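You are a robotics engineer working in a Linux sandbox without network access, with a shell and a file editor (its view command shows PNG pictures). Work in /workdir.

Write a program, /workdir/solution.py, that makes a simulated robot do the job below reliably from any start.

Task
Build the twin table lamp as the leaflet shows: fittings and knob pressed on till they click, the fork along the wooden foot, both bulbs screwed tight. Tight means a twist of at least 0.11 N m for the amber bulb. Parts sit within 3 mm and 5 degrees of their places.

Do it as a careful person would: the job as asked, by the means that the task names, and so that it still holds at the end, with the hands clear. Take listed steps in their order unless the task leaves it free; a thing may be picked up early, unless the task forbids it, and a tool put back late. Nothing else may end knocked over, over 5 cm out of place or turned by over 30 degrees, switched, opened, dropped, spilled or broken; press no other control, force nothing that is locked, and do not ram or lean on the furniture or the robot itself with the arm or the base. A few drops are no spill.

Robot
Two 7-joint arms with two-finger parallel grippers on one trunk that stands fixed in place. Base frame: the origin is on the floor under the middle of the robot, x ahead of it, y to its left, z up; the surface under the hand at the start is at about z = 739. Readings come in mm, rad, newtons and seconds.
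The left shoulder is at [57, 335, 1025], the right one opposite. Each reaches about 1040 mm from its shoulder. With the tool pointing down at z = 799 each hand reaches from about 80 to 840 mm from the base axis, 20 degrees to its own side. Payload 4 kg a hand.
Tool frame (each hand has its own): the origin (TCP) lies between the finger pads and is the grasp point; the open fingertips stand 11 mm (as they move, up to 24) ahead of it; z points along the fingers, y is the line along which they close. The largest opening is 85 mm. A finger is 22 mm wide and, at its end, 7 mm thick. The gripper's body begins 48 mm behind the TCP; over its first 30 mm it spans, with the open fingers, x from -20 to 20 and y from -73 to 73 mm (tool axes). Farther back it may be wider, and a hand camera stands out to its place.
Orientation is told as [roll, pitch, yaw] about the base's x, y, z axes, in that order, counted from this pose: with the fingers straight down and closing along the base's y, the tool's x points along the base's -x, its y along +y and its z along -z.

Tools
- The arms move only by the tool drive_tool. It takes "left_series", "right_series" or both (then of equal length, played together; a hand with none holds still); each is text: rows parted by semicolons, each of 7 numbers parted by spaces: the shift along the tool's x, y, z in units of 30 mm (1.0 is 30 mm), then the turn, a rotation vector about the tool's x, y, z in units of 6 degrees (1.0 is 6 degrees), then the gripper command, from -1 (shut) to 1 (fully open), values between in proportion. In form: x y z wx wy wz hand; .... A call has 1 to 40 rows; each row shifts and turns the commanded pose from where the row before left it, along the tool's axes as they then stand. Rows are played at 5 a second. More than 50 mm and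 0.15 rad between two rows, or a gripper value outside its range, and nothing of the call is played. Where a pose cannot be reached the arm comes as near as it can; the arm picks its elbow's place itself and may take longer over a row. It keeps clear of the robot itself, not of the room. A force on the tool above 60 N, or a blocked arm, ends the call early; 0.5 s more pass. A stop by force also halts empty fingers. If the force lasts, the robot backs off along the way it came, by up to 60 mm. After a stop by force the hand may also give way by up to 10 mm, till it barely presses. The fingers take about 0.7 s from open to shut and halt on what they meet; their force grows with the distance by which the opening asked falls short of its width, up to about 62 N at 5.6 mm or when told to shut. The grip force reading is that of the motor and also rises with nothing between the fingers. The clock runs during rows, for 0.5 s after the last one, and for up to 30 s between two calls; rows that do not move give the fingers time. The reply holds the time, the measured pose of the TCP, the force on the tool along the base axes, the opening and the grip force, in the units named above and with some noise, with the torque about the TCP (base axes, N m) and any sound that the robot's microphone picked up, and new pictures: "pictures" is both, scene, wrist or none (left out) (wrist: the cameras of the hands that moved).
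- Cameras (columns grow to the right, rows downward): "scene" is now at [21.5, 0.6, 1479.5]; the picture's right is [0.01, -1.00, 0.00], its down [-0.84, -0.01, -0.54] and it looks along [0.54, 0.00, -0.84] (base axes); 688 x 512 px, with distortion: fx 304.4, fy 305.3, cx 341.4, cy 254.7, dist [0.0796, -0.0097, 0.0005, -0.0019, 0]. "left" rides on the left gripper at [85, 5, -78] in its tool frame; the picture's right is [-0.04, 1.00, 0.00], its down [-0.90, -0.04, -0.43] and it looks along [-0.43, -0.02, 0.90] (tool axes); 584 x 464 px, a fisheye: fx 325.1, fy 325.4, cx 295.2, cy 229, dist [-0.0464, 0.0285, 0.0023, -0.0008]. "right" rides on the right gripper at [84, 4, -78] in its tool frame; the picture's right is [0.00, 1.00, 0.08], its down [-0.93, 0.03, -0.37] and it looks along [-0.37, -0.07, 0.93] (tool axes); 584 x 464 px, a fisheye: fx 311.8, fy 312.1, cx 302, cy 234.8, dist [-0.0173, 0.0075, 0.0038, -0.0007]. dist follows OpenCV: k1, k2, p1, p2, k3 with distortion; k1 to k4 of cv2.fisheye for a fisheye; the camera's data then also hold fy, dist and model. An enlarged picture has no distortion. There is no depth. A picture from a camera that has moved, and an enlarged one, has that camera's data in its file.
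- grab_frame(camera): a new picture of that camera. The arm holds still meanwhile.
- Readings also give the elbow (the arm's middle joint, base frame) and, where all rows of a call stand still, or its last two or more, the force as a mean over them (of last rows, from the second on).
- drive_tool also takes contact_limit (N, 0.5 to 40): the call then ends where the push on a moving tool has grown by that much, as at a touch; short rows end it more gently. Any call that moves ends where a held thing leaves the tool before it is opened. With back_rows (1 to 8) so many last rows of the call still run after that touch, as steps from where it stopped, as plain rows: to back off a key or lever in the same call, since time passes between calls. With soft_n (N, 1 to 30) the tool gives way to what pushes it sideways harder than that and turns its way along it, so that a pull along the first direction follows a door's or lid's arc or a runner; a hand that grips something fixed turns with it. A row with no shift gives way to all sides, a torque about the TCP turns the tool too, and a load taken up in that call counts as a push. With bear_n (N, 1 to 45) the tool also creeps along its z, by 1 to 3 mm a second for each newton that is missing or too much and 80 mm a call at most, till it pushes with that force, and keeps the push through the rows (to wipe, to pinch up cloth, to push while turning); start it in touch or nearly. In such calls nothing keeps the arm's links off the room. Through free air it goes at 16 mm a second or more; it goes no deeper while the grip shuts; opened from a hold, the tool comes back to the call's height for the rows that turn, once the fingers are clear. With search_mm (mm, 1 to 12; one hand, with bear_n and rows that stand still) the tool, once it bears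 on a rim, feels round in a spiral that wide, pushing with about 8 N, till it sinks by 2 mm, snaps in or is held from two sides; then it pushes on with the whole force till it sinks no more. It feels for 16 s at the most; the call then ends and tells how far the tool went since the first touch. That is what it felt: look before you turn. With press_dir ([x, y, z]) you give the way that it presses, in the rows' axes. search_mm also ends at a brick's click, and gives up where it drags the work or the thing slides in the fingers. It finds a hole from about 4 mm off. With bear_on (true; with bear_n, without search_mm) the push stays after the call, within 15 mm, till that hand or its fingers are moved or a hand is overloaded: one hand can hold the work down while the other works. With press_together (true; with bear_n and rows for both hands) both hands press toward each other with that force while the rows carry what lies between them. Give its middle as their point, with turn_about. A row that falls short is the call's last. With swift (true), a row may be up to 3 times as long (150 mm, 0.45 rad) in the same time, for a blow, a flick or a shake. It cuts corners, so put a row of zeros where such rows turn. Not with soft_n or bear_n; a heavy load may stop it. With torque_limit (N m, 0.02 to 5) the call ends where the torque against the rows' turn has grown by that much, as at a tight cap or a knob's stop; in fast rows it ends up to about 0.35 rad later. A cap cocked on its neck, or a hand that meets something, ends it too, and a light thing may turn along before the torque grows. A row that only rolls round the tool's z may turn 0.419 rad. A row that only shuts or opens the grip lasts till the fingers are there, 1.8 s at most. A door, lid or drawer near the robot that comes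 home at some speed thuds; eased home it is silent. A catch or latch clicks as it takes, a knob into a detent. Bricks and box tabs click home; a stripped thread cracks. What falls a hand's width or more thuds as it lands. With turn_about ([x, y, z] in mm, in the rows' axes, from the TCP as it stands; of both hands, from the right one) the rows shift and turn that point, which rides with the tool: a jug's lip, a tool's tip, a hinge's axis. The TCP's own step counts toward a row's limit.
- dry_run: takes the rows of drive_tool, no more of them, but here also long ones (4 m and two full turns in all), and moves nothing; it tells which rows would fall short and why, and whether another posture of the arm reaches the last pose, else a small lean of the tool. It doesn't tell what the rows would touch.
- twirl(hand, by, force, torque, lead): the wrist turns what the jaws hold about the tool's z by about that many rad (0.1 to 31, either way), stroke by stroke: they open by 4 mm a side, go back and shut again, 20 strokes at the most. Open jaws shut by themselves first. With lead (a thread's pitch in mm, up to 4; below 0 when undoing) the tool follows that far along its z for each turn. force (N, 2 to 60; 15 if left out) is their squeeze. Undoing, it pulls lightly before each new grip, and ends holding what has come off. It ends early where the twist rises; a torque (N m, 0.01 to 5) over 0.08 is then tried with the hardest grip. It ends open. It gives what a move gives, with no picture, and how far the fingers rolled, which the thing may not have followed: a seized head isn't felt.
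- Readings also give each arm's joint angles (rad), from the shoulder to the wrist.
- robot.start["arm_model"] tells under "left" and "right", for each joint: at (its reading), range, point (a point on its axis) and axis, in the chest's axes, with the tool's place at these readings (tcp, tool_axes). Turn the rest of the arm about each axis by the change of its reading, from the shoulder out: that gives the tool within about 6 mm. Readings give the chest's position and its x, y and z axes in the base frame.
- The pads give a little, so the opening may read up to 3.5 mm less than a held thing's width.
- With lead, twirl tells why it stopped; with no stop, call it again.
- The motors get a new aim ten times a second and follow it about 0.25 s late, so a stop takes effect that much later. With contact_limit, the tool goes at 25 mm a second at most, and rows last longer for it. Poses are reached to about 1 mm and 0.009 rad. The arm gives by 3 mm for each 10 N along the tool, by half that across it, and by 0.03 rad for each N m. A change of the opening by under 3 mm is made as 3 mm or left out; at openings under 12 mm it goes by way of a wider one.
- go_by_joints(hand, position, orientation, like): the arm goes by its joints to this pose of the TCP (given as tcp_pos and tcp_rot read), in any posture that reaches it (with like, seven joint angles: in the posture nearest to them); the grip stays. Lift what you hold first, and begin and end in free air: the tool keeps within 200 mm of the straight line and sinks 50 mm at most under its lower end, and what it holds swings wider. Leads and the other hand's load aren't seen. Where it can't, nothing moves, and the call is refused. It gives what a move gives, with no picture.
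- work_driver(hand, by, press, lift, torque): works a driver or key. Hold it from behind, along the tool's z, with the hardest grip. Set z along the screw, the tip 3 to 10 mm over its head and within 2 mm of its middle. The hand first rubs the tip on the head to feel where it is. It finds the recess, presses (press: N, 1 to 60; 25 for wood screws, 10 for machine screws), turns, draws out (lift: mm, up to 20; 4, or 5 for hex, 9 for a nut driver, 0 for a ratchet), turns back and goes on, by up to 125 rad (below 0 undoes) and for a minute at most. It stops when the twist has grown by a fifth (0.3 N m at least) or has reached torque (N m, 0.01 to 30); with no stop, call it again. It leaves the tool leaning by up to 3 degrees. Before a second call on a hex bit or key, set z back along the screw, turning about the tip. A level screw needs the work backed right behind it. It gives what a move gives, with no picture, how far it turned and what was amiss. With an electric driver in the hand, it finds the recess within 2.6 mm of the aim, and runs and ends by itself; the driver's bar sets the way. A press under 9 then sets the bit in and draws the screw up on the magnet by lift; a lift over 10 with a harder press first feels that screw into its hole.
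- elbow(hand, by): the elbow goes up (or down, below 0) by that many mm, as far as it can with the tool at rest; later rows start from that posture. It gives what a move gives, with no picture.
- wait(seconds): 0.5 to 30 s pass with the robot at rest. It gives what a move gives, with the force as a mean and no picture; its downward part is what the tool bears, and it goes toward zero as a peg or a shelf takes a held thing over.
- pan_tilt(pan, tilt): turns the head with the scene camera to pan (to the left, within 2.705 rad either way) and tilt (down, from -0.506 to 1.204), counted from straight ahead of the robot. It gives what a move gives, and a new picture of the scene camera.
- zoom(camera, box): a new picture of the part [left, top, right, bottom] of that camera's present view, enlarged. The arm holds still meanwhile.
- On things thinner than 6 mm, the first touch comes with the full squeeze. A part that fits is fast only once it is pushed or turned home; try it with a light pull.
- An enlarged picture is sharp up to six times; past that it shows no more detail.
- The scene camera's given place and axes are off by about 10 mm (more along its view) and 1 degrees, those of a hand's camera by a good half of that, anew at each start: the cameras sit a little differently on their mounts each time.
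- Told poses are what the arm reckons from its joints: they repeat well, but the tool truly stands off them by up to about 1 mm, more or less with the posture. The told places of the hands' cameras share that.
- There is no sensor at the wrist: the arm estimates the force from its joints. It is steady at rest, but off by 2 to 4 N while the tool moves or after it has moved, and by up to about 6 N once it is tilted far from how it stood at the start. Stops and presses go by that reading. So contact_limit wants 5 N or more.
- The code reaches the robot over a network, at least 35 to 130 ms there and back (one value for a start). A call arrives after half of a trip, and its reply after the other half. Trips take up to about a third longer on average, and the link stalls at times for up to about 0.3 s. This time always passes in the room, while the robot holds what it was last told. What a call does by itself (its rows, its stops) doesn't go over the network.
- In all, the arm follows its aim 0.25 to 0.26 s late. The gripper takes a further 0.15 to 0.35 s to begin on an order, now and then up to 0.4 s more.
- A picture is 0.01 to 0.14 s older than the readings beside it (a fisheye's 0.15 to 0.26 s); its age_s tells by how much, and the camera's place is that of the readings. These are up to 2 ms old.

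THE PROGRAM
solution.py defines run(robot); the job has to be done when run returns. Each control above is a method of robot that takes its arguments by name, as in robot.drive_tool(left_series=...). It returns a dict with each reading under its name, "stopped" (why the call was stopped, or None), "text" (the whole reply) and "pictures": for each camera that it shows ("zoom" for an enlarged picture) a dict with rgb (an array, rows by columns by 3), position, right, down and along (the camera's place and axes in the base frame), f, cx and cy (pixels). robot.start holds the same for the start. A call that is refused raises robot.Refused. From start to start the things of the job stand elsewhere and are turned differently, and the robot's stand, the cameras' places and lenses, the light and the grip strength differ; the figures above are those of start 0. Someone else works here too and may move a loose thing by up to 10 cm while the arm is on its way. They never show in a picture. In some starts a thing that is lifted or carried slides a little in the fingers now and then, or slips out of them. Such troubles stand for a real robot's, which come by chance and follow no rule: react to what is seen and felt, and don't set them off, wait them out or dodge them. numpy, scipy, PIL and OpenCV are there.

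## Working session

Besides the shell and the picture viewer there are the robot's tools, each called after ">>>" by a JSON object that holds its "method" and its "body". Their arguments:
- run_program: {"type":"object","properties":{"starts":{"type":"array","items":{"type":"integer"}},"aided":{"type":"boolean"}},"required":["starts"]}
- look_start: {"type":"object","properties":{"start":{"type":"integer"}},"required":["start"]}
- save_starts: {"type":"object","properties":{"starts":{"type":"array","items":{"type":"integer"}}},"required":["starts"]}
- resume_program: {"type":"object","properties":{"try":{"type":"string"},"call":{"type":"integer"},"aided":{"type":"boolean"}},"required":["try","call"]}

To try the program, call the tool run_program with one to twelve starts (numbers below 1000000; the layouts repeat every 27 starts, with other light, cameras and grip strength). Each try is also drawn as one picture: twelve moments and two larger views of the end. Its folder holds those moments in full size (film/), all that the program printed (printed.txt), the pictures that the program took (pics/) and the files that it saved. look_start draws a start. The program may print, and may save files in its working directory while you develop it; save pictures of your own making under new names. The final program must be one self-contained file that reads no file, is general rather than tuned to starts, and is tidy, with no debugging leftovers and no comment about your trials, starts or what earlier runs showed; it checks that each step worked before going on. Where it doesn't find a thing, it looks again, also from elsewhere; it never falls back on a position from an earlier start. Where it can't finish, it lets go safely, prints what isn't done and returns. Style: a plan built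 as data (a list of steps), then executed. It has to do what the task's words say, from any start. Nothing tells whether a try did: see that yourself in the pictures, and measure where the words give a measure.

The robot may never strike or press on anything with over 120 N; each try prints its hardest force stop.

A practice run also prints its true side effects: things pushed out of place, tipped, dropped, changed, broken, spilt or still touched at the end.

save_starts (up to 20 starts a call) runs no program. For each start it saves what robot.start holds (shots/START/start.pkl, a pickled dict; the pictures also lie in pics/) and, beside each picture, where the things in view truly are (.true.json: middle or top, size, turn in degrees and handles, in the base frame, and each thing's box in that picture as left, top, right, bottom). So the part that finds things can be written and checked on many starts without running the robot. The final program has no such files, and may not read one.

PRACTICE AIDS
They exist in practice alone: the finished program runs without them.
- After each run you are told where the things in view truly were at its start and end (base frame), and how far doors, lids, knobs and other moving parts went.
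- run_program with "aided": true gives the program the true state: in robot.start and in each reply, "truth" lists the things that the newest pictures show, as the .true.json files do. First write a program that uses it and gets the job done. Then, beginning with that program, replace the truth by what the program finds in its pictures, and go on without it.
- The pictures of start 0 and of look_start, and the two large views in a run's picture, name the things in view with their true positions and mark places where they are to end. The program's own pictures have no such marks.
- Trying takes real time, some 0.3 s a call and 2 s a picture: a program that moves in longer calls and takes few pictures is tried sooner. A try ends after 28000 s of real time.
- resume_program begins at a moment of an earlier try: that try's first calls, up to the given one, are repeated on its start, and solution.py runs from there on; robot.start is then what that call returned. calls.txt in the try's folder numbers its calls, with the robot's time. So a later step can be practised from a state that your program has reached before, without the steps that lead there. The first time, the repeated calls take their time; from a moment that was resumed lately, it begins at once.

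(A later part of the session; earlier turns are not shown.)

>>> {"method": "run_program", "body": {"starts": [6007,6008,6009,6010,6011,6012], "aided": false}}

```text
start 6007: the program ran to its end; ended at 1056 s after 468 calls; force stops 0; side effects: none; picture: runs/059_start6007/film.png
truly, at the start (base frame, mm): wooden lamp foot middle [468.0, 41.0, 762.0], turned 144.0 degrees; drilled pipe shade middle [505.0, 251.0, 768.0], turned 154.0 degrees; drilled pipe shade middle [658.0, 255.0, 768.0], turned -134.0 degrees; black dimmer knob middle [629.0, 161.0, 744.0], turned 163.0 degrees; white stem pipe middle [493.0, 158.0, 773.0], turned -82.0 degrees; grey pipe fork middle [726.0, 65.0, 786.0], turned -92.0 degrees; red end cap middle [734.0, -198.0, 745.0], turned -146.0 degrees; black lamp holder middle [699.0, -119.0, 758.0], turned 95.0 degrees; amber bulb middle [636.0, 102.0, 749.0], turned 146.0 degrees; black lamp holder middle [421.0, -168.0, 758.0], turned -164.0 degrees; amber bulb middle [619.0, -249.0, 749.0], turned 1.0 degrees; opal bulb middle [570.0, 344.0, 766.0], turned -138.0 degrees; white cable gland middle [535.0, 382.0, 755.0], turned -138.0 degrees; drilled parts block middle [535.0, 382.0, 746.0], turned -138.0 degrees; blue gland nut middle [503.0, 419.0, 759.0], turned -138.0 degrees; four-hole block middle [561.0, -164.0, 745.0], turned -78.0 degrees
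truly, at the end (base frame, mm): wooden lamp foot middle [465.0, 39.0, 762.0], turned 142.0 degrees; drilled pipe shade middle [412.0, 66.0, 925.0], turned 139.0 degrees; drilled pipe shade middle [503.0, -6.0, 925.0], turned -179.0 degrees; black dimmer knob middle [438.0, 92.0, 776.0], turned 178.0 degrees; white stem pipe middle [458.0, 30.0, 807.0], turned -85.0 degrees; grey pipe fork middle [458.0, 30.0, 858.0], turned -38.0 degrees; red end cap middle [458.0, 30.0, 882.0], turned -163.0 degrees; black lamp holder middle [503.0, -6.0, 899.0], turned 107.0 degrees; amber bulb middle [413.0, 66.0, 934.0], turned -179.0 degrees; black lamp holder middle [413.0, 66.0, 899.0], turned -148.0 degrees; amber bulb middle [503.0, -6.0, 934.0], turned 135.0 degrees; cream lamp holder middle [451.0, 464.0, 754.0], turned -132.0 degrees; blue gland nut middle [503.0, 419.0, 759.0], turned -138.0 degrees; silver reflector cone middle [586.0, 458.0, 751.0], turned 101.0 degrees; white cable gland middle [535.0, 382.0, 755.0], turned -138.0 degrees; drilled parts block middle [535.0, 382.0, 746.0], turned -138.0 degrees
The lamp is built.

start 6008: the program ran to its end; ended at 1203 s after 519 calls; force stops 0; side effects: none; picture: runs/059_start6008/film.png
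truly, at the start (base frame, mm): wooden lamp foot middle [652.0, -115.0, 772.0], turned -84.0 degrees; drilled pipe shade middle [733.0, 171.0, 779.0], turned 67.0 degrees; drilled pipe shade middle [643.0, 136.0, 779.0], turned 170.0 degrees; black dimmer knob middle [787.0, -165.0, 755.0], turned 93.0 degrees; white stem pipe middle [545.0, -3.0, 783.0], turned -90.0 degrees; grey pipe fork middle [808.0, -64.0, 796.0], turned 83.0 degrees; red end cap middle [630.0, 56.0, 756.0], turned -108.0 degrees; black lamp holder middle [582.0, -357.0, 769.0], turned 133.0 degrees; amber bulb middle [521.0, -173.0, 760.0], turned 9.0 degrees; black lamp holder middle [472.0, -74.0, 768.0], turned 43.0 degrees; amber bulb middle [793.0, -252.0, 759.0], turned -7.0 degrees; four-hole block middle [666.0, -319.0, 755.0], turned -138.0 degrees; cream lamp holder middle [618.0, 322.0, 765.0], turned -136.0 degrees; blue gland nut middle [669.0, 266.0, 769.0], turned -111.0 degrees; white cable gland middle [714.0, 249.0, 766.0], turned -111.0 degrees; drilled parts block middle [714.0, 249.0, 757.0], turned -111.0 degrees
truly, at the end (base frame, mm): wooden lamp foot middle [552.0, -36.0, 772.0], turned -83.0 degrees; drilled pipe shade middle [556.0, 23.0, 935.0], turned 7.0 degrees; drilled pipe shade middle [569.0, -91.0, 935.0], turned 140.0 degrees; black dimmer knob middle [532.0, -93.0, 787.0], turned -56.0 degrees; white stem pipe middle [563.0, -35.0, 818.0], turned -104.0 degrees; grey pipe fork middle [563.0, -35.0, 868.0], turned 96.0 degrees; red end cap middle [563.0, -35.0, 893.0], turned -78.0 degrees; black lamp holder middle [556.0, 23.0, 909.0], turned -140.0 degrees; amber bulb middle [556.0, 23.0, 944.0], turned -48.0 degrees; black lamp holder middle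 [569.0, -92.0, 909.0], turned 29.0 degrees; amber bulb middle [569.0, -91.0, 944.0], turned -168.0 degrees; cream lamp holder middle [618.0, 322.0, 765.0], turned -136.0 degrees; four-hole block middle [666.0, -319.0, 755.0], turned -138.0 degrees; blue gland nut middle [669.0, 266.0, 769.0], turned -111.0 degrees; silver reflector cone middle [725.0, 326.0, 761.0], turned 37.0 degrees; black lamp body middle [829.0, 659.0, 802.0], turned -101.0 degrees
The lamp is built.

start 6009: the program ran to its end; ended at 1404 s after 623 calls; force stops 0; side effects: none; picture: runs/059_start6009/film.png
truly, at the start (base frame, mm): wooden lamp foot middle [575.0, 91.0, 776.0], turned -100.0 degrees; drilled pipe shade middle [438.0, 147.0, 782.0], turned -162.0 degrees; drilled pipe shade middle [743.0, 337.0, 782.0], turned 154.0 degrees; black dimmer knob middle [686.0, 227.0, 757.0], turned 7.0 degrees; white stem pipe middle [527.0, 229.0, 787.0], turned -62.0 degrees; grey pipe fork middle [757.0, 156.0, 794.0], turned -122.0 degrees; red end cap middle [555.0, 374.0, 758.0], turned 50.0 degrees; black lamp holder middle [762.0, -99.0, 771.0], turned 123.0 degrees; amber bulb middle [485.0, -23.0, 762.0], turned -2.0 degrees; black lamp holder middle [665.0, -188.0, 771.0], turned -4.0 degrees; amber bulb middle [703.0, 37.0, 762.0], turned 70.0 degrees; blue gland nut middle [545.0, 426.0, 772.0], turned -88.0 degrees; white cable gland middle [595.0, 428.0, 768.0], turned -88.0 degrees; opal bulb middle [648.0, 431.0, 780.0], turned -88.0 degrees; cream lamp holder middle [526.0, 515.0, 767.0], turned -98.0 degrees; drilled parts block middle [595.0, 428.0, 760.0], turned -88.0 degrees
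truly, at the end (base frame, mm): wooden lamp foot middle [416.0, 91.0, 776.0], turned -100.0 degrees; drilled pipe shade middle [418.0, 31.0, 944.0], turned -177.0 degrees; drilled pipe shade middle [438.0, 146.0, 943.0], turned 64.0 degrees; black dimmer knob middle [380.0, 41.0, 790.0], turned -9.0 degrees; white stem pipe middle [427.0, 89.0, 822.0], turned -78.0 degrees; grey pipe fork middle [427.0, 89.0, 874.0], turned 80.0 degrees; red end cap middle [427.0, 89.0, 899.0], turned 65.0 degrees; black lamp holder middle [438.0, 147.0, 916.0], turned 153.0 degrees; amber bulb middle [437.0, 147.0, 952.0], turned -37.0 degrees; black lamp holder middle [417.0, 30.0, 917.0], turned 10.0 degrees; amber bulb middle [417.0, 31.0, 953.0], turned -89.0 degrees; cream lamp holder middle [526.0, 515.0, 767.0], turned -98.0 degrees; blue gland nut middle [545.0, 426.0, 772.0], turned -88.0 degrees; silver reflector cone middle [615.0, 522.0, 763.0], turned 78.0 degrees; white cable gland middle [595.0, 428.0, 768.0], turned -88.0 degrees; drilled parts block middle [595.0, 428.0, 760.0], turned -88.0 degrees
The lamp is built.

start 6010: the program ran to its end; ended at 1058 s after 461 calls; force stops 0; side effects: none; picture: runs/059_start6010/film.png
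truly, at the start (base frame, mm): wooden lamp foot middle [504.0, 3.0, 773.0], turned 65.0 degrees; drilled pipe shade middle [603.0, 209.0, 779.0], turned 30.0 degrees; drilled pipe shade middle [693.0, 285.0, 779.0], turned -14.0 degrees; black dimmer knob middle [509.0, 208.0, 754.0], turned 23.0 degrees; white stem pipe middle [507.0, 128.0, 784.0], turned -122.0 degrees; grey pipe fork middle [690.0, 55.0, 797.0], turned -65.0 degrees; red end cap middle [771.0, -170.0, 755.0], turned -87.0 degrees; black lamp holder middle [506.0, -300.0, 768.0], turned 5.0 degrees; amber bulb middle [709.0, -64.0, 759.0], turned 152.0 degrees; black lamp holder middle [496.0, -157.0, 768.0], turned -162.0 degrees; amber bulb middle [632.0, -289.0, 759.0], turned -130.0 degrees; blue gland nut middle [513.0, 311.0, 769.0], turned -72.0 degrees; four-hole block middle [653.0, -171.0, 755.0], turned -96.0 degrees; white cable gland middle [560.0, 327.0, 765.0], turned -72.0 degrees; opal bulb middle [611.0, 343.0, 777.0], turned -72.0 degrees; drilled parts block middle [560.0, 327.0, 757.0], turned -72.0 degrees
truly, at the end (base frame, mm): wooden lamp foot middle [503.0, 5.0, 773.0], turned 63.0 degrees; drilled pipe shade middle [519.0, 64.0, 941.0], turned 15.0 degrees; drilled pipe shade middle [466.0, -43.0, 941.0], turned 1.0 degrees; black dimmer knob middle [552.0, 43.0, 788.0], turned 21.0 degrees; white stem pipe middle [492.0, 11.0, 819.0], turned -124.0 degrees; grey pipe fork middle [492.0, 11.0, 871.0], turned -116.0 degrees; red end cap middle [492.0, 11.0, 897.0], turned -59.0 degrees; black lamp holder middle [466.0, -43.0, 914.0], turned 33.0 degrees; amber bulb middle [466.0, -43.0, 950.0], turned -76.0 degrees; black lamp holder middle [518.0, 64.0, 914.0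], turned -148.0 degrees; amber bulb middle [518.0, 64.0, 950.0], turned -165.0 degrees; cream lamp holder middle [471.0, 389.0, 765.0], turned -31.0 degrees; slim shade jar middle [688.0, 534.0, 790.0], turned -30.0 degrees; black lamp body middle [614.0, 721.0, 804.0], turned -97.0 degrees; silver reflector cone middle [561.0, 410.0, 760.0], turned 124.0 degrees; opal bulb middle [611.0, 343.0, 777.0], turned -72.0 degrees
The lamp is built.

start 6011: the program ran to its end; ended at 1189 s after 522 calls; force stops 0; side effects: none; picture: runs/059_start6011/film.png
truly, at the start (base frame, mm): wooden lamp foot middle [658.0, 18.0, 761.0], turned -87.0 degrees; drilled pipe shade middle [548.0, 236.0, 767.0], turned -77.0 degrees; drilled pipe shade middle [785.0, -91.0, 767.0], turned 117.0 degrees; black dimmer knob middle [646.0, 152.0, 743.0], turned 64.0 degrees; white stem pipe middle [634.0, 242.0, 772.0], turned -126.0 degrees; grey pipe fork middle [738.0, 239.0, 779.0], turned 22.0 degrees; red end cap middle [368.0, 86.0, 744.0], turned 167.0 degrees; black lamp holder middle [459.0, -95.0, 757.0], turned -51.0 degrees; amber bulb middle [785.0, -211.0, 748.0], turned -5.0 degrees; black lamp holder middle [484.0, 78.0, 757.0], turned -171.0 degrees; amber bulb middle [567.0, -50.0, 748.0], turned -38.0 degrees; opal bulb middle [607.0, 351.0, 765.0], turned -95.0 degrees; blue gland nut middle [508.0, 360.0, 758.0], turned -95.0 degrees; white cable gland middle [556.0, 356.0, 754.0], turned -95.0 degrees; drilled parts block middle [556.0, 356.0, 746.0], turned -95.0 degrees; peg block middle [742.0, 215.0, 753.0], turned -84.0 degrees
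truly, at the end (base frame, mm): wooden lamp foot middle [637.0, 78.0, 761.0], turned -87.0 degrees; drilled pipe shade middle [649.0, 21.0, 924.0], turned -137.0 degrees; drilled pipe shade middle [646.0, 135.0, 924.0], turned 146.0 degrees; black dimmer knob middle [613.0, 23.0, 775.0], turned 34.0 degrees; white stem pipe middle [648.0, 79.0, 806.0], turned -141.0 degrees; grey pipe fork middle [648.0, 79.0, 857.0], turned -88.0 degrees; red end cap middle [648.0, 79.0, 881.0], turned 152.0 degrees; black lamp holder middle [646.0, 136.0, 898.0], turned -20.0 degrees; amber bulb middle [649.0, 21.0, 933.0], turned -20.0 degrees; black lamp holder middle [650.0, 21.0, 898.0], turned -172.0 degrees; amber bulb middle [646.0, 136.0, 932.0], turned 70.0 degrees; cream lamp holder middle [501.0, 432.0, 753.0], turned -73.0 degrees; slim shade jar middle [699.0, 534.0, 778.0], turned -103.0 degrees; blue gland nut middle [508.0, 360.0, 758.0], turned -95.0 degrees; silver reflector cone middle [637.0, 460.0, 751.0], turned 100.0 degrees; white cable gland middle [556.0, 356.0, 754.0], turned -95.0 degrees
The lamp is built.

start 6012: the program ran to its end; ended at 1138 s after 498 calls; force stops 0; side effects: none; picture: runs/059_start6012/film.png
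truly, at the start (base frame, mm): wooden lamp foot middle [579.0, -62.0, 773.0], turned -89.0 degrees; drilled pipe shade middle [428.0, -154.0, 780.0], turned -55.0 degrees; drilled pipe shade middle [775.0, 208.0, 780.0], turned 174.0 degrees; black dimmer knob middle [426.0, 183.0, 755.0], turned 122.0 degrees; white stem pipe middle [468.0, 22.0, 784.0], turned -79.0 degrees; grey pipe fork middle [729.0, -26.0, 792.0], turned 92.0 degrees; red end cap middle [650.0, 182.0, 756.0], turned -130.0 degrees; black lamp holder middle [801.0, -334.0, 769.0], turned 5.0 degrees; amber bulb middle [760.0, -209.0, 760.0], turned -58.0 degrees; black lamp holder middle [511.0, -252.0, 769.0], turned 143.0 degrees; amber bulb middle [707.0, -127.0, 760.0], turned -33.0 degrees; opal bulb middle [585.0, 208.0, 778.0], turned -117.0 degrees; blue gland nut middle [493.0, 255.0, 770.0], turned -117.0 degrees; white cable gland middle [537.0, 232.0, 766.0], turned -117.0 degrees; drilled parts block middle [537.0, 232.0, 757.0], turned -117.0 degrees; four-hole block middle [607.0, -249.0, 755.0], turned -85.0 degrees
truly, at the end (base frame, mm): wooden lamp foot middle [580.0, -61.0, 773.0], turned -90.0 degrees; drilled pipe shade middle [592.0, -121.0, 942.0], turned -69.0 degrees; drilled pipe shade middle [590.0, -1.0, 942.0], turned 115.0 degrees; black dimmer knob middle [553.0, -117.0, 788.0], turned 92.0 degrees; white stem pipe middle [591.0, -61.0, 820.0], turned -95.0 degrees; grey pipe fork middle [591.0, -61.0, 873.0], turned 91.0 degrees; red end cap middle [591.0, -61.0, 898.0], turned -174.0 degrees; black lamp holder middle [590.0, -1.0, 915.0], turned 35.0 degrees; amber bulb middle [592.0, -121.0, 951.0], turned 167.0 degrees; black lamp holder middle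 [592.0, -121.0, 915.0], turned 157.0 degrees; amber bulb middle [590.0, -1.0, 951.0], turned 158.0 degrees; black lamp body middle [638.0, 700.0, 804.0], turned -131.0 degrees; cream lamp holder middle [451.0, 341.0, 765.0], turned -61.0 degrees; slim shade jar middle [674.0, 379.0, 793.0], turned -99.0 degrees; silver reflector cone middle [559.0, 315.0, 762.0], turned 65.0 degrees; blue gland nut middle [493.0, 255.0, 770.0], turned -117.0 degrees
The lamp is built.
```

>>> {"method": "run_program", "body": {"starts": [6013,6014,6015,6016,6017], "aided": false}}

```text
start 6013: the program ran to its end; ended at 1276 s after 546 calls; force stops 0; side effects: none; picture: runs/060_start6013/film.png
truly, at the start (base frame, mm): wooden lamp foot middle [579.0, -25.0, 765.0], turned -76.0 degrees; drilled pipe shade middle [419.0, 247.0, 771.0], turned 132.0 degrees; drilled pipe shade middle [679.0, 189.0, 771.0], turned 12.0 degrees; black dimmer knob middle [466.0, 52.0, 748.0], turned 38.0 degrees; white stem pipe middle [518.0, 106.0, 776.0], turned -100.0 degrees; grey pipe fork middle [740.0, -9.0, 783.0], turned 172.0 degrees; red end cap middle [740.0, 200.0, 748.0], turned 160.0 degrees; black lamp holder middle [708.0, -183.0, 761.0], turned 177.0 degrees; amber bulb middle [466.0, -63.0, 752.0], turned -119.0 degrees; black lamp holder middle [465.0, -177.0, 761.0], turned -14.0 degrees; amber bulb middle [792.0, -254.0, 752.0], turned -23.0 degrees; four-hole block middle [591.0, -233.0, 748.0], turned 83.0 degrees; blue gland nut middle [539.0, 253.0, 762.0], turned -50.0 degrees; white cable gland middle [576.0, 283.0, 758.0], turned -50.0 degrees; opal bulb middle [615.0, 316.0, 770.0], turned -50.0 degrees; drilled parts block middle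 [576.0, 283.0, 750.0], turned -50.0 degrees
truly, at the end (base frame, mm): wooden lamp foot middle [538.0, 24.0, 765.0], turned -76.0 degrees; drilled pipe shade middle [563.0, -29.0, 927.0], turned 102.0 degrees; drilled pipe shade middle [535.0, 83.0, 927.0], turned 2.0 degrees; black dimmer knob middle [526.0, -34.0, 780.0], turned 20.0 degrees; white stem pipe middle [549.0, 27.0, 810.0], turned -115.0 degrees; grey pipe fork middle [549.0, 27.0, 861.0], turned 104.0 degrees; red end cap middle [549.0, 27.0, 885.0], turned 100.0 degrees; black lamp holder middle [535.0, 83.0, 901.0], turned -167.0 degrees; amber bulb middle [535.0, 83.0, 936.0], turned -31.0 degrees; black lamp holder middle [563.0, -28.0, 901.0], turned 2.0 degrees; amber bulb middle [562.0, -28.0, 936.0], turned 150.0 degrees; cream lamp holder middle [499.0, 414.0, 758.0], turned -100.0 degrees; slim shade jar middle [685.0, 447.0, 787.0], turned -53.0 degrees; silver reflector cone middle [596.0, 416.0, 756.0], turned 82.0 degrees; black lamp body middle [638.0, 739.0, 795.0], turned -64.0 degrees; opal bulb middle [615.0, 316.0, 770.0], turned -50.0 degrees
second shade: the shade is not where it was
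The lamp is built.

start 6014: the program ran to its end; ended at 1037 s after 458 calls; force stops 0; side effects: none; picture: runs/060_start6014/film.png
truly, at the start (base frame, mm): wooden lamp foot middle [612.0, -121.0, 764.0], turned -108.0 degrees; drilled pipe shade middle [516.0, 66.0, 770.0], turned 137.0 degrees; drilled pipe shade middle [497.0, -152.0, 770.0], turned 22.0 degrees; black dimmer knob middle [644.0, -9.0, 746.0], turned 91.0 degrees; white stem pipe middle [537.0, -52.0, 774.0], turned -62.0 degrees; grey pipe fork middle [783.0, -71.0, 787.0], turned -73.0 degrees; red end cap middle [704.0, -121.0, 747.0], turned 141.0 degrees; black lamp holder middle [461.0, -279.0, 759.0], turned 144.0 degrees; amber bulb middle [743.0, -198.0, 751.0], turned -30.0 degrees; black lamp holder middle [494.0, -392.0, 759.0], turned 124.0 degrees; amber bulb middle [793.0, -300.0, 751.0], turned 19.0 degrees; blue gland nut middle [551.0, 197.0, 760.0], turned -102.0 degrees; white cable gland middle [598.0, 187.0, 757.0], turned -102.0 degrees; drilled parts block middle [598.0, 187.0, 748.0], turned -102.0 degrees; opal bulb middle [648.0, 176.0, 768.0], turned -102.0 degrees; four-hole block middle [673.0, -351.0, 746.0], turned -133.0 degrees
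truly, at the end (base frame, mm): wooden lamp foot middle [613.0, -121.0, 764.0], turned -109.0 degrees; drilled pipe shade middle [605.0, -178.0, 925.0], turned 107.0 degrees; drilled pipe shade middle [640.0, -70.0, 925.0], turned 7.0 degrees; black dimmer knob middle [571.0, -163.0, 778.0], turned 46.0 degrees; white stem pipe middle [623.0, -124.0, 808.0], turned -77.0 degrees; grey pipe fork middle [623.0, -124.0, 859.0], turned -108.0 degrees; red end cap middle [623.0, -124.0, 883.0], turned -175.0 degrees; black lamp holder middle [641.0, -70.0, 899.0], turned -96.0 degrees; amber bulb middle [641.0, -70.0, 934.0], turned 38.0 degrees; black lamp holder middle [605.0, -179.0, 899.0], turned 153.0 degrees; amber bulb middle [605.0, -179.0, 934.0], turned 29.0 degrees; black lamp body middle [790.0, 559.0, 793.0], turned -66.0 degrees; four-hole block middle [673.0, -351.0, 746.0], turned -133.0 degrees; cream lamp holder middle [624.0, 285.0, 756.0], turned -103.0 degrees
The lamp is built.

start 6015: the program ran to its end; ended at 1062 s after 481 calls; force stops 0; side effects: none; picture: runs/060_start6015/film.png
truly, at the start (base frame, mm): wooden lamp foot middle [431.0, 6.0, 758.0], turned -92.0 degrees; drilled pipe shade middle [395.0, 208.0, 765.0], turned 102.0 degrees; drilled pipe shade middle [716.0, 260.0, 765.0], turned -49.0 degrees; black dimmer knob middle [673.0, 173.0, 739.0], turned -148.0 degrees; white stem pipe middle [630.0, 125.0, 769.0], turned -103.0 degrees; grey pipe fork middle [722.0, 18.0, 777.0], turned -174.0 degrees; red end cap middle [460.0, 199.0, 740.0], turned -52.0 degrees; black lamp holder middle [699.0, -115.0, 754.0], turned 90.0 degrees; amber bulb middle [433.0, -208.0, 744.0], turned 133.0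 degrees; black lamp holder middle [607.0, 36.0, 754.0], turned 167.0 degrees; amber bulb middle [730.0, -279.0, 744.0], turned -149.0 degrees; four-hole block middle [624.0, -225.0, 740.0], turned -101.0 degrees; opal bulb middle [596.0, 243.0, 763.0], turned -138.0 degrees; white cable gland middle [560.0, 283.0, 751.0], turned -138.0 degrees; blue gland nut middle [526.0, 321.0, 755.0], turned -138.0 degrees; drilled parts block middle [560.0, 283.0, 742.0], turned -138.0 degrees
truly, at the end (base frame, mm): wooden lamp foot middle [430.0, 6.0, 758.0], turned -93.0 degrees; drilled pipe shade middle [439.0, -55.0, 929.0], turned 72.0 degrees; drilled pipe shade middle [444.0, 66.0, 929.0], turned 11.0 degrees; black dimmer knob middle [401.0, -49.0, 773.0], turned 168.0 degrees; white stem pipe middle [442.0, 5.0, 806.0], turned -134.0 degrees; grey pipe fork middle [442.0, 5.0, 859.0], turned -93.0 degrees; red end cap middle [442.0, 5.0, 884.0], turned -97.0 degrees; black lamp holder middle [445.0, 66.0, 902.0], turned 120.0 degrees; amber bulb middle [439.0, -55.0, 938.0], turned 136.0 degrees; black lamp holder middle [439.0, -55.0, 901.0], turned 151.0 degrees; amber bulb middle [445.0, 65.0, 938.0], turned -132.0 degrees; cream lamp holder middle [523.0, 433.0, 750.0], turned -38.0 degrees; black lamp body middle [656.0, 704.0, 790.0], turned -75.0 degrees; silver reflector cone middle [627.0, 429.0, 747.0], turned 59.0 degrees; blue gland nut middle [526.0, 321.0, 755.0], turned -138.0 degrees; slim shade jar middle [735.0, 491.0, 775.0], turned -52.0 degrees
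The lamp is built.

start 6016: the program ran to its end; ended at 1282 s after 556 calls; force stops 0; side effects: none; picture: runs/060_start6016/film.png
truly, at the start (base frame, mm): wooden lamp foot middle [591.0, 21.0, 763.0], turned -5.0 degrees; drilled pipe shade middle [585.0, 219.0, 769.0], turned 110.0 degrees; drilled pipe shade middle [741.0, 302.0, 769.0], turned -97.0 degrees; black dimmer knob middle [472.0, 189.0, 745.0], turned 51.0 degrees; white stem pipe middle [567.0, 128.0, 773.0], turned -71.0 degrees; grey pipe fork middle [734.0, 84.0, 786.0], turned -79.0 degrees; red end cap middle [652.0, 295.0, 746.0], turned 8.0 degrees; black lamp holder middle [436.0, -34.0, 758.0], turned -143.0 degrees; amber bulb middle [753.0, -57.0, 750.0], turned 83.0 degrees; black lamp holder middle [503.0, -186.0, 758.0], turned -82.0 degrees; amber bulb middle [710.0, -220.0, 750.0], turned 1.0 degrees; four-hole block middle [635.0, -127.0, 745.0], turned -83.0 degrees; blue gland nut middle [523.0, 278.0, 759.0], turned -31.0 degrees; opal bulb middle [574.0, 363.0, 767.0], turned -31.0 degrees; cream lamp holder middle [481.0, 380.0, 755.0], turned -34.0 degrees; white cable gland middle [548.0, 319.0, 756.0], turned -31.0 degrees
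truly, at the end (base frame, mm): wooden lamp foot middle [591.0, 21.0, 763.0], turned -5.0 degrees; drilled pipe shade middle [649.0, 27.0, 925.0], turned 95.0 degrees; drilled pipe shade middle [535.0, 37.0, 925.0], turned 114.0 degrees; black dimmer knob middle [642.0, -10.0, 777.0], turned 36.0 degrees; white stem pipe middle [592.0, 32.0, 808.0], turned -85.0 degrees; grey pipe fork middle [592.0, 32.0, 858.0], turned -5.0 degrees; red end cap middle [592.0, 32.0, 883.0], turned 68.0 degrees; black lamp holder middle [535.0, 37.0, 899.0], turned -56.0 degrees; amber bulb middle [649.0, 27.0, 934.0], turned -17.0 degrees; black lamp holder middle [649.0, 27.0, 899.0], turned -67.0 degrees; amber bulb middle [535.0, 37.0, 934.0], turned 109.0 degrees; silver reflector cone middle [611.0, 468.0, 751.0], turned 75.0 degrees; slim shade jar middle [698.0, 583.0, 784.0], turned -63.0 degrees; cream lamp holder middle [481.0, 380.0, 755.0], turned -34.0 degrees; opal bulb middle [574.0, 363.0, 767.0], turned -31.0 degrees; white cable gland middle [548.0, 319.0, 756.0], turned -31.0 degrees
first holder: the holder is not where it was
The lamp is built.

start 6017: the program ran to its end; ended at 1733 s after 746 calls; force stops 0; side effects: none; picture: runs/060_start6017/film.png
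truly, at the start (base frame, mm): wooden lamp foot middle [587.0, -8.0, 777.0], turned -177.0 degrees; drilled pipe shade middle [572.0, 96.0, 783.0], turned -89.0 degrees; drilled pipe shade middle [701.0, 292.0, 783.0], turned 16.0 degrees; black dimmer knob middle [777.0, -83.0, 758.0], turned 57.0 degrees; white stem pipe middle [607.0, 251.0, 787.0], turned -74.0 degrees; grey pipe fork middle [758.0, 165.0, 801.0], turned -94.0 degrees; red end cap middle [540.0, 269.0, 759.0], turned -147.0 degrees; black lamp holder middle [507.0, -172.0, 772.0], turned 94.0 degrees; amber bulb middle [733.0, 13.0, 763.0], turned -90.0 degrees; black lamp holder middle [431.0, -183.0, 772.0], turned -172.0 degrees; amber bulb middle [740.0, -251.0, 763.0], turned -33.0 degrees; blue gland nut middle [570.0, 349.0, 773.0], turned -60.0 degrees; white cable gland middle [613.0, 373.0, 769.0], turned -60.0 degrees; cream lamp holder middle [489.0, 418.0, 768.0], turned -40.0 degrees; drilled parts block middle [613.0, 373.0, 761.0], turned -60.0 degrees; opal bulb middle [658.0, 399.0, 781.0], turned -60.0 degrees
truly, at the end (base frame, mm): wooden lamp foot middle [526.0, -6.0, 777.0], turned -178.0 degrees; drilled pipe shade middle [467.0, -20.0, 943.0], turned -103.0 degrees; drilled pipe shade middle [585.0, -14.0, 943.0], turned -104.0 degrees; black dimmer knob middle [470.0, 19.0, 791.0], turned 16.0 degrees; white stem pipe middle [527.0, -17.0, 823.0], turned -88.0 degrees; grey pipe fork middle [527.0, -17.0, 875.0], turned 3.0 degrees; red end cap middle [527.0, -17.0, 900.0], turned 153.0 degrees; black lamp holder middle [468.0, -20.0, 917.0], turned 111.0 degrees; amber bulb middle [468.0, -20.0, 952.0], turned 55.0 degrees; black lamp holder middle [585.0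, -14.0, 917.0], turned -109.0 degrees; amber bulb middle [585.0, -14.0, 952.0], turned 161.0 degrees; cream lamp holder middle [489.0, 418.0, 768.0], turned -40.0 degrees; silver reflector cone middle [598.0, 465.0, 765.0], turned 53.0 degrees; slim shade jar middle [700.0, 556.0, 792.0], turned -118.0 degrees; blue gland nut middle [570.0, 349.0, 773.0], turned -60.0 degrees; opal bulb middle [658.0, 399.0, 781.0], turned -60.0 degrees
knob: the knob is not where it was
second bulb: the bulb does not go into its seat
The lamp is built.
```

View /workdir/runs/060_start6017/film.png

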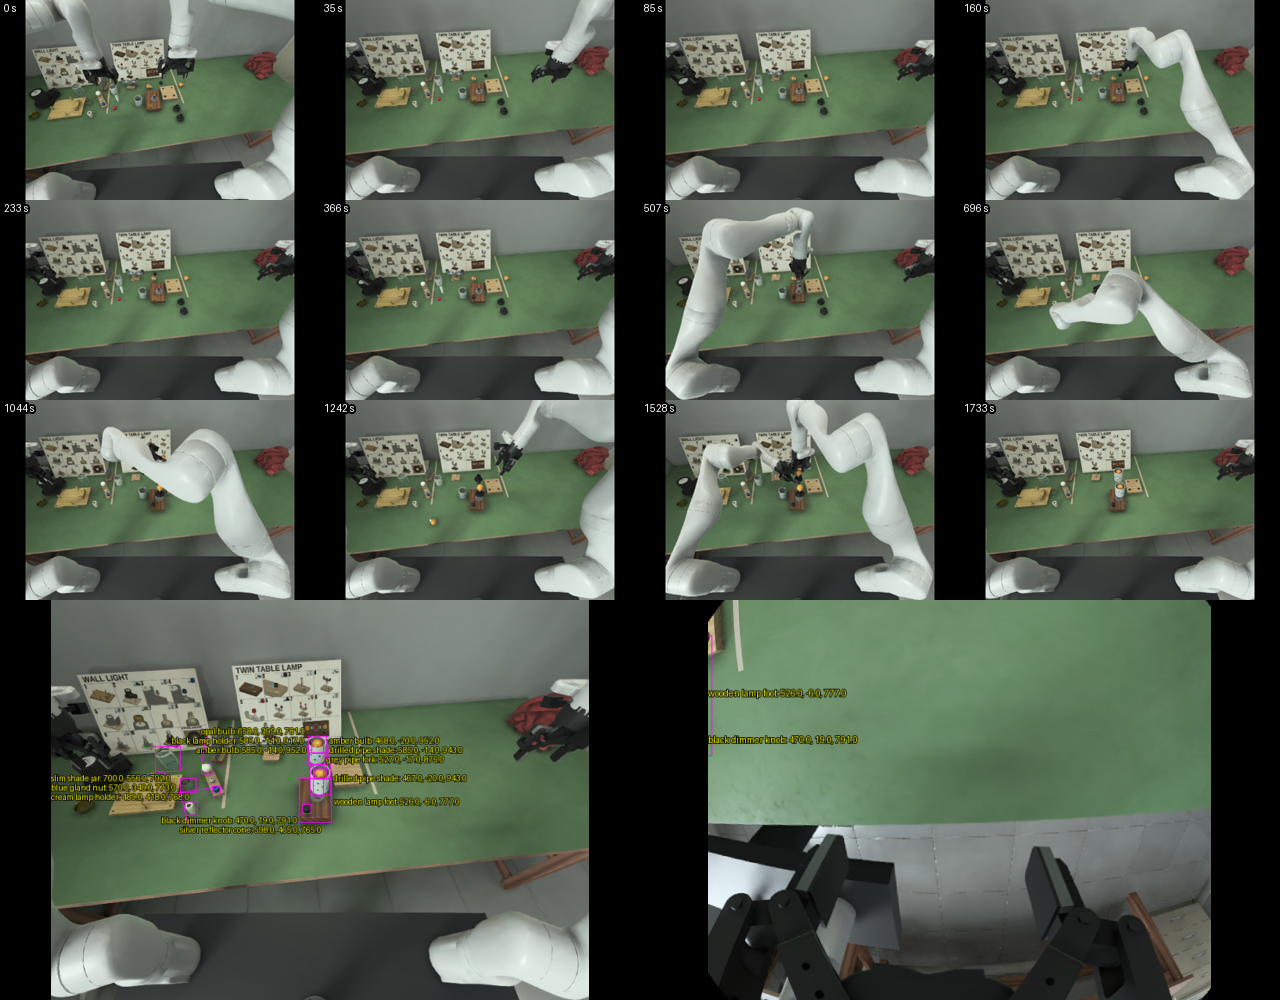

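```bash
cd /workdir && grep -n twirl runs/060_start6017/calls.txt; ls runs/060_start6017/pics | wc -l; ls runs/060_start6017/pics | grep png | tr '\n' ' ' | cut -c1-6000; cat tools/mont.py
```

```text
388:388 776.5 s twirl
389:389 799.2 s twirl
390:390 814.1 s twirl
391:391 836.9 s twirl
392:392 852.5 s twirl
393:393 873.4 s twirl
394:394 886.1 s twirl
679:679 1528.4 s twirl
680:680 1551.3 s twirl
681:681 1575.3 s twirl
682:682 1588.3 s twirl
683:683 1601.4 s twirl
542
000_left.png 000_right.png 000_scene.png 001_scene.png 009_zoom.png 011_zoom.png 014_zoom.png 016_zoom.png 018_zoom.png 021_zoom.png 025_zoom.png 027_zoom.png 029_zoom.png 032_zoom.png 034_zoom.png 036_zoom.png 039_zoom.png 041_zoom.png 044_zoom.png 046_zoom.png 049_zoom.png 051_zoom.png 054_zoom.png 059_zoom.png 062_zoom.png 064_zoom.png 067_zoom.png 069_zoom.png 072_zoom.png 074_zoom.png 079_zoom.png 084_zoom.png 086_zoom.png 087_zoom.png 091_zoom.png 093_zoom.png 095_zoom.png 097_zoom.png 100_zoom.png 102_zoom.png 105_zoom.png 108_zoom.png 110_zoom.png 112_zoom.png 114_zoom.png 116_zoom.png 119_zoom.png 121_zoom.png 123_zoom.png 126_zoom.png 128_zoom.png 130_zoom.png 132_zoom.png 136_zoom.png 138_zoom.png 140_zoom.png 143_zoom.png 145_zoom.png 147_zoom.png 149_zoom.png 155_zoom.png 157_zoom.png 162_zoom.png 165_zoom.png 166_zoom.png 168_zoom.png 169_zoom.png 172_zoom.png 179_zoom.png 183_zoom.png 187_zoom.png 198_zoom.png 200_zoom.png 204_zoom.png 207_zoom.png 208_zoom.png 211_zoom.png 212_zoom.png 215_zoom.png 223_zoom.png 228_zoom.png 231_zoom.png 241_zoom.png 243_zoom.png 245_zoom.png 250_zoom.png 254_zoom.png 255_zoom.png 257_zoom.png 258_zoom.png 261_zoom.png 263_zoom.png 264_zoom.png 270_zoom.png 276_zoom.png 278_zoom.png 280_zoom.png 282_zoom.png 286_zoom.png 289_zoom.png 290_zoom.png 293_zoom.png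 294_zoom.png 297_zoom.png 303_zoom.png 309_zoom.png 311_zoom.png 313_zoom.png 315_zoom.png 319_zoom.png 322_zoom.png 323_zoom.png 325_zoom.png 326_zoom.png 329_zoom.png 335_zoom.png 340_zoom.png 342_zoom.png 344_zoom.png 346_zoom.png 351_zoom.png 354_zoom.png 356_zoom.png 357_zoom.png 359_zoom.png 360_zoom.png 363_zoom.png 369_zoom.png 378_zoom.png 380_zoom.png 382_zoom.png 384_zoom.png 386_zoom.png 390_zoom.png 394_zoom.png 395_zoom.png 397_zoom.png 398_zoom.png 402_zoom.png 405_zoom.png 412_zoom.png 414_zoom.png 416_zoom.png 419_zoom.png 421_zoom.png 425_zoom.png 428_zoom.png 447_zoom.png 453_zoom.png 456_zoom.png 458_zoom.png 460_zoom.png 462_zoom.png 464_zoom.png 466_zoom.png 468_zoom.png 470_zoom.png 472_zoom.png 474_zoom.png 476_zoom.png 488_zoom.png 496_zoom.png 498_zoom.png 500_zoom.png 502_zoom.png 504_zoom.png 508_zoom.png 513_zoom.png 515_zoom.png 516_zoom.png 518_zoom.png 519_zoom.png 523_zoom.png 531_zoom.png 533_zoom.png 534_zoom.png 536_zoom.png 537_zoom.png 540_zoom.png 549_zoom.png 551_zoom.png 552_zoom.png 554_zoom.png 555_zoom.png 559_zoom.png 567_zoom.png 569_zoom.png 570_zoom.png 572_zoom.png 573_zoom.png 576_zoom.png 583_zoom.png 591_zoom.png 593_zoom.png 595_zoom.png 597_zoom.png 599_zoom.png 601_zoom.png 604_zoom.png 606_zoom.png 608_zoom.png 610_zoom.png 612_zoom.png 614_zoom.png 617_zoom.png 619_zoom.png 621_zoom.png 623_zoom.png 625_zoom.png 627_zoom.png 629_zoom.png 631_zoom.png 633_zoom.png 636_zoom.png 638_zoom.png 640_zoom.png 642_zoom.png 644_zoom.png 646_zoom.png 648_zoom.png 657_zoom.png 659_zoom.png 663_zoom.png 666_zoom.png 668_zoom.png 669_zoom.png 671_zoom.png 672_zoom.png 675_zoom.png 683_zoom.png 685_zoom.png 686_zoom.png 688_zoom.png 689_zoom.png 692_zoom.png 695_zoom.png 703_zoom.png 705_zoom.png 707_zoom.png 709_zoom.png 711_zoom.png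 713_zoom.png 715_zoom.png 717_zoom.png 719_zoom.png 721_zoom.png 723_zoom.png 727_zoom.png 730_zoom.png 746_zoom.png 750_zoom.png 752_zoom.png 754_zoom.png 756_zoom.png 760_zoom.png 763_zoom.png 764_zoom.png 766_zoom.png 767_zoom.png 770_zoom.png 773_zoom.png 777_zoom.png 779_zoom.png 784_zoom.png 787_zoom.png 788_zoom.png 790_zoom.png 791_zoom.png 794_zoom.png 797_zoom.png 800_zoom.png 
import sys
import os
if os.path.exists(sys.argv[1]): os.remove(sys.argv[1])
from PIL import Image, ImageDraw
# mont.py out cols scale files...
out,cols,sc=sys.argv[1],int(sys.argv[2]),float(sys.argv[3])
fs=sys.argv[4:]
ims=[Image.open(f).convert('RGB') for f in fs]
w=int(max(i.width for i in ims)*sc);h=int(max(i.height for i in ims)*sc)
rows=(len(ims)+cols-1)//cols
W=Image.new('RGB',(w*cols,h*rows))
for k,(i,f) in enumerate(zip(ims,fs)):
    i=i.resize((int(i.width*sc),int(i.height*sc)),Image.LANCZOS)
    ImageDraw.Draw(i).text((3,3),'/'.join(f.split('/')[-2:])[-45:],fill=(255,255,0))
    W.paste(i,((k%cols)*w,(k//cols)*h))
W.save(out)
```

```bash
cd /workdir/runs/060_start6017/pics && python ../../../tools/mont.py /tmp/m.png 4 0.55 515_zoom.png 516_zoom.png 518_zoom.png 519_zoom.png 533_zoom.png 534_zoom.png 536_zoom.png 537_zoom.png 569_zoom.png 570_zoom.png 572_zoom.png 573_zoom.png; sed -n 440,500p ../calls.txt | tr '\n' ';'
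```

```text
440 997.1 s drive_tool;441 1001.1 s drive_tool;442 1001.1 s zoom;443 1007.0 s drive_tool;444 1007.3 s dry_run;445 1007.4 s dry_run;446 1007.4 s dry_run;447 1007.5 s dry_run;448 1009.4 s dry_run;449 1013.8 s drive_tool;450 1013.9 s zoom;451 1017.3 s drive_tool;452 1017.4 s zoom;453 1020.9 s drive_tool;454 1020.9 s zoom;455 1024.4 s drive_tool;456 1024.5 s zoom;457 1025.9 s drive_tool;458 1026.0 s zoom;459 1029.2 s drive_tool;460 1030.9 s drive_tool;461 1032.9 s drive_tool;462 1032.9 s zoom;463 1033.3 s dry_run;464 1038.9 s drive_tool;465 1044.3 s drive_tool;466 1044.3 s zoom;467 1047.0 s drive_tool;468 1047.1 s zoom;469 1047.2 s zoom;470 1048.8 s drive_tool;471 1048.9 s zoom;472 1049.0 s zoom;473 1050.1 s drive_tool;474 1051.1 s drive_tool;475 1052.6 s drive_tool;476 1052.6 s zoom;477 1055.1 s drive_tool;478 1056.9 s drive_tool;479 1074.0 s drive_tool;480 1075.8 s drive_tool;481 1077.3 s drive_tool;482 1077.4 s dry_run;483 1079.8 s drive_tool;484 1079.9 s zoom;485 1082.6 s drive_tool;486 1082.6 s zoom;487 1082.7 s zoom;488 1084.4 s drive_tool;489 1084.4 s zoom;490 1084.6 s zoom;491 1085.6 s drive_tool;492 1087.1 s drive_tool;493 1087.1 s zoom;494 1089.6 s drive_tool;495 1091.4 s drive_tool;496 1108.5 s drive_tool;497 1110.3 s drive_tool;498 1111.8 s drive_tool;499 1111.9 s dry_run;500 1114.5 s drive_tool;
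```

View /tmp/m.png

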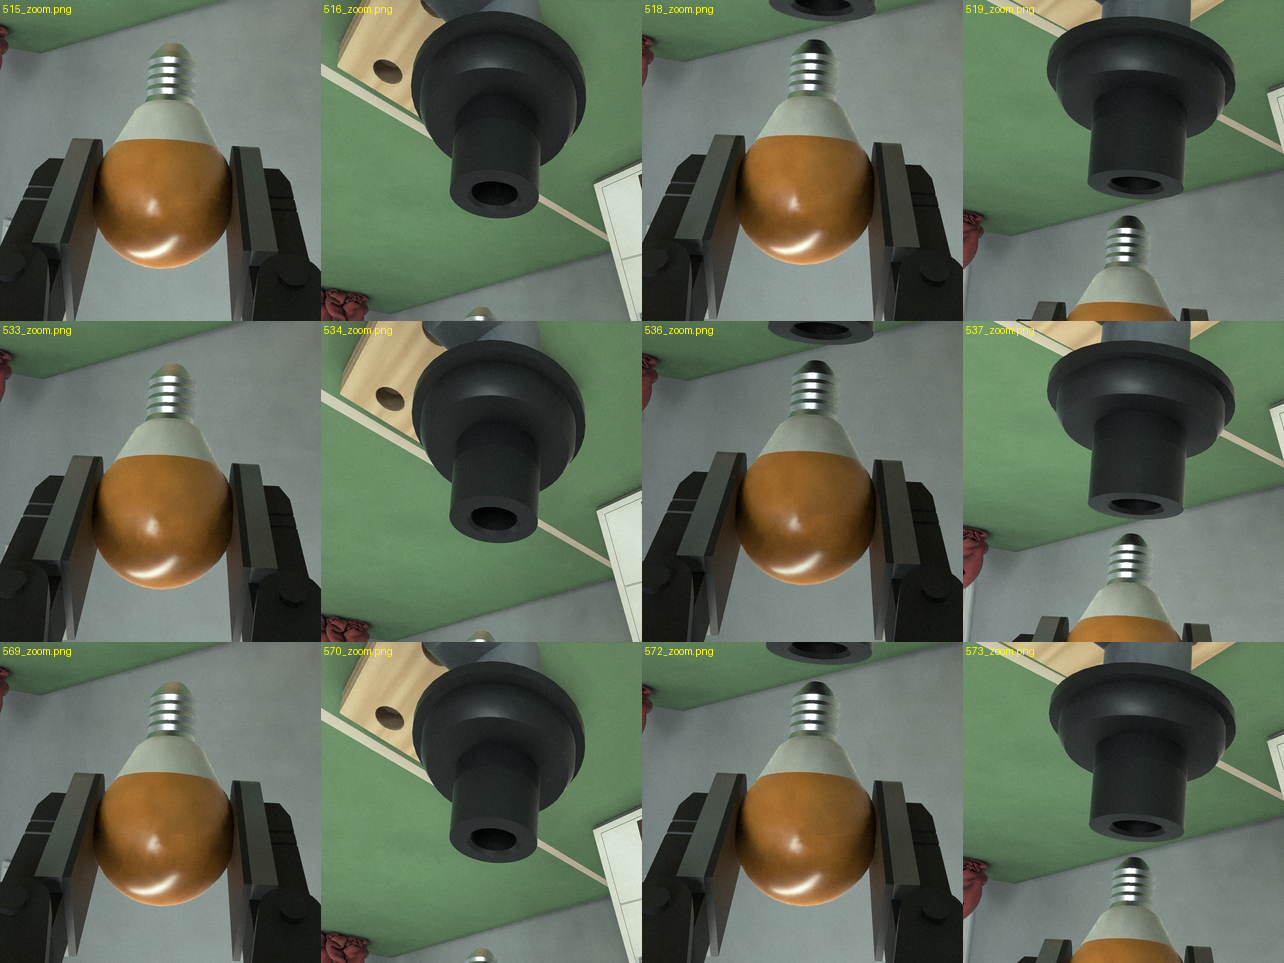

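```bash
cd /workdir/runs/060_start6017/pics && python ../../../tools/mont.py /tmp/m.png 3 0.7 523_zoom.png 540_zoom.png 727_zoom.png 666_zoom.png 672_zoom.png 675_zoom.png; sed -n 600,680p ../calls.txt | tr '\n' ';'; ls /workdir/exp
```

```text
600 1328.6 s dry_run;601 1328.7 s dry_run;602 1328.7 s dry_run;603 1328.8 s dry_run;604 1330.8 s dry_run;605 1337.8 s drive_tool;606 1337.8 s zoom;607 1339.3 s drive_tool;608 1339.3 s zoom;609 1342.8 s drive_tool;610 1344.3 s drive_tool;611 1346.2 s drive_tool;612 1346.3 s zoom;613 1346.6 s dry_run;614 1354.1 s drive_tool;615 1354.1 s zoom;616 1356.8 s drive_tool;617 1356.9 s zoom;618 1357.0 s zoom;619 1358.7 s drive_tool;620 1358.7 s zoom;621 1358.8 s zoom;622 1359.9 s drive_tool;623 1361.4 s drive_tool;624 1361.4 s zoom;625 1363.9 s drive_tool;626 1365.7 s drive_tool;627 1375.1 s drive_tool;628 1376.8 s drive_tool;629 1378.8 s drive_tool;630 1379.0 s dry_run;631 1381.4 s drive_tool;632 1381.4 s zoom;633 1384.1 s drive_tool;634 1384.2 s zoom;635 1384.3 s zoom;636 1386.0 s drive_tool;637 1386.0 s zoom;638 1386.1 s zoom;639 1387.2 s drive_tool;640 1389.2 s drive_tool;641 1389.3 s zoom;642 1391.8 s drive_tool;643 1394.4 s drive_tool;644 1394.4 s zoom;645 1401.9 s drive_tool;646 1402.3 s dry_run;647 1402.3 s dry_run;648 1402.4 s dry_run;649 1402.5 s dry_run;650 1403.9 s drive_tool;651 1403.9 s zoom;652 1407.8 s drive_tool;653 1407.9 s zoom;654 1411.8 s drive_tool;655 1412.0 s zoom;656 1416.0 s drive_tool;657 1416.1 s zoom;658 1420.0 s drive_tool;659 1420.1 s zoom;660 1424.0 s drive_tool;661 1424.0 s zoom;662 1428.0 s drive_tool;663 1428.0 s zoom;664 1432.0 s drive_tool;665 1432.0 s zoom;666 1435.9 s drive_tool;667 1436.0 s zoom;668 1437.5 s drive_tool;669 1437.5 s zoom;670 1439.0 s drive_tool;671 1439.1 s zoom;672 1442.4 s drive_tool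;673 1444.2 s drive_tool;674 1448.6 s drive_tool;675 1448.6 s zoom;676 1450.1 s drive_tool;677 1453.0 s drive_tool;678 1453.1 s zoom;679 1528.4 s twirl;680 1551.3 s twirl;base0.py
cal.pkl
cal1.py
cal2.py
cal3.py
cal4.py
cal5.py
cal6.py
cl.py
col.pkl
col.py
col1.py
col2.py
col3.py
dbg.py
det1.py
det2.py
det3.py
drop.py
e1.py
e10.py
e11.py
e12.py
e13.py
e14.py
e15.py
e16.py
e17.py
e18.py
e19.py
e2.py
e3.py
e4.py
e5.py
e6.py
e7.py
e8.py
e9.py
expo.py
feas.py
fing.py
fits.pkl
fix4.npy
flip.py
flip2.py
hull1.py
load.py
load2.py
load3.py
m1.py
m2.py
mem.py
mem2.py
mkbench.py
ph.py
q.py
q2.py
q3.py
q4.py
q5.py
q6.py
q7.py
r1.py
r34.py
res.py
s2.py
s3.py
s4.py
sim.py
sp.py
sv.py
tune.py
```

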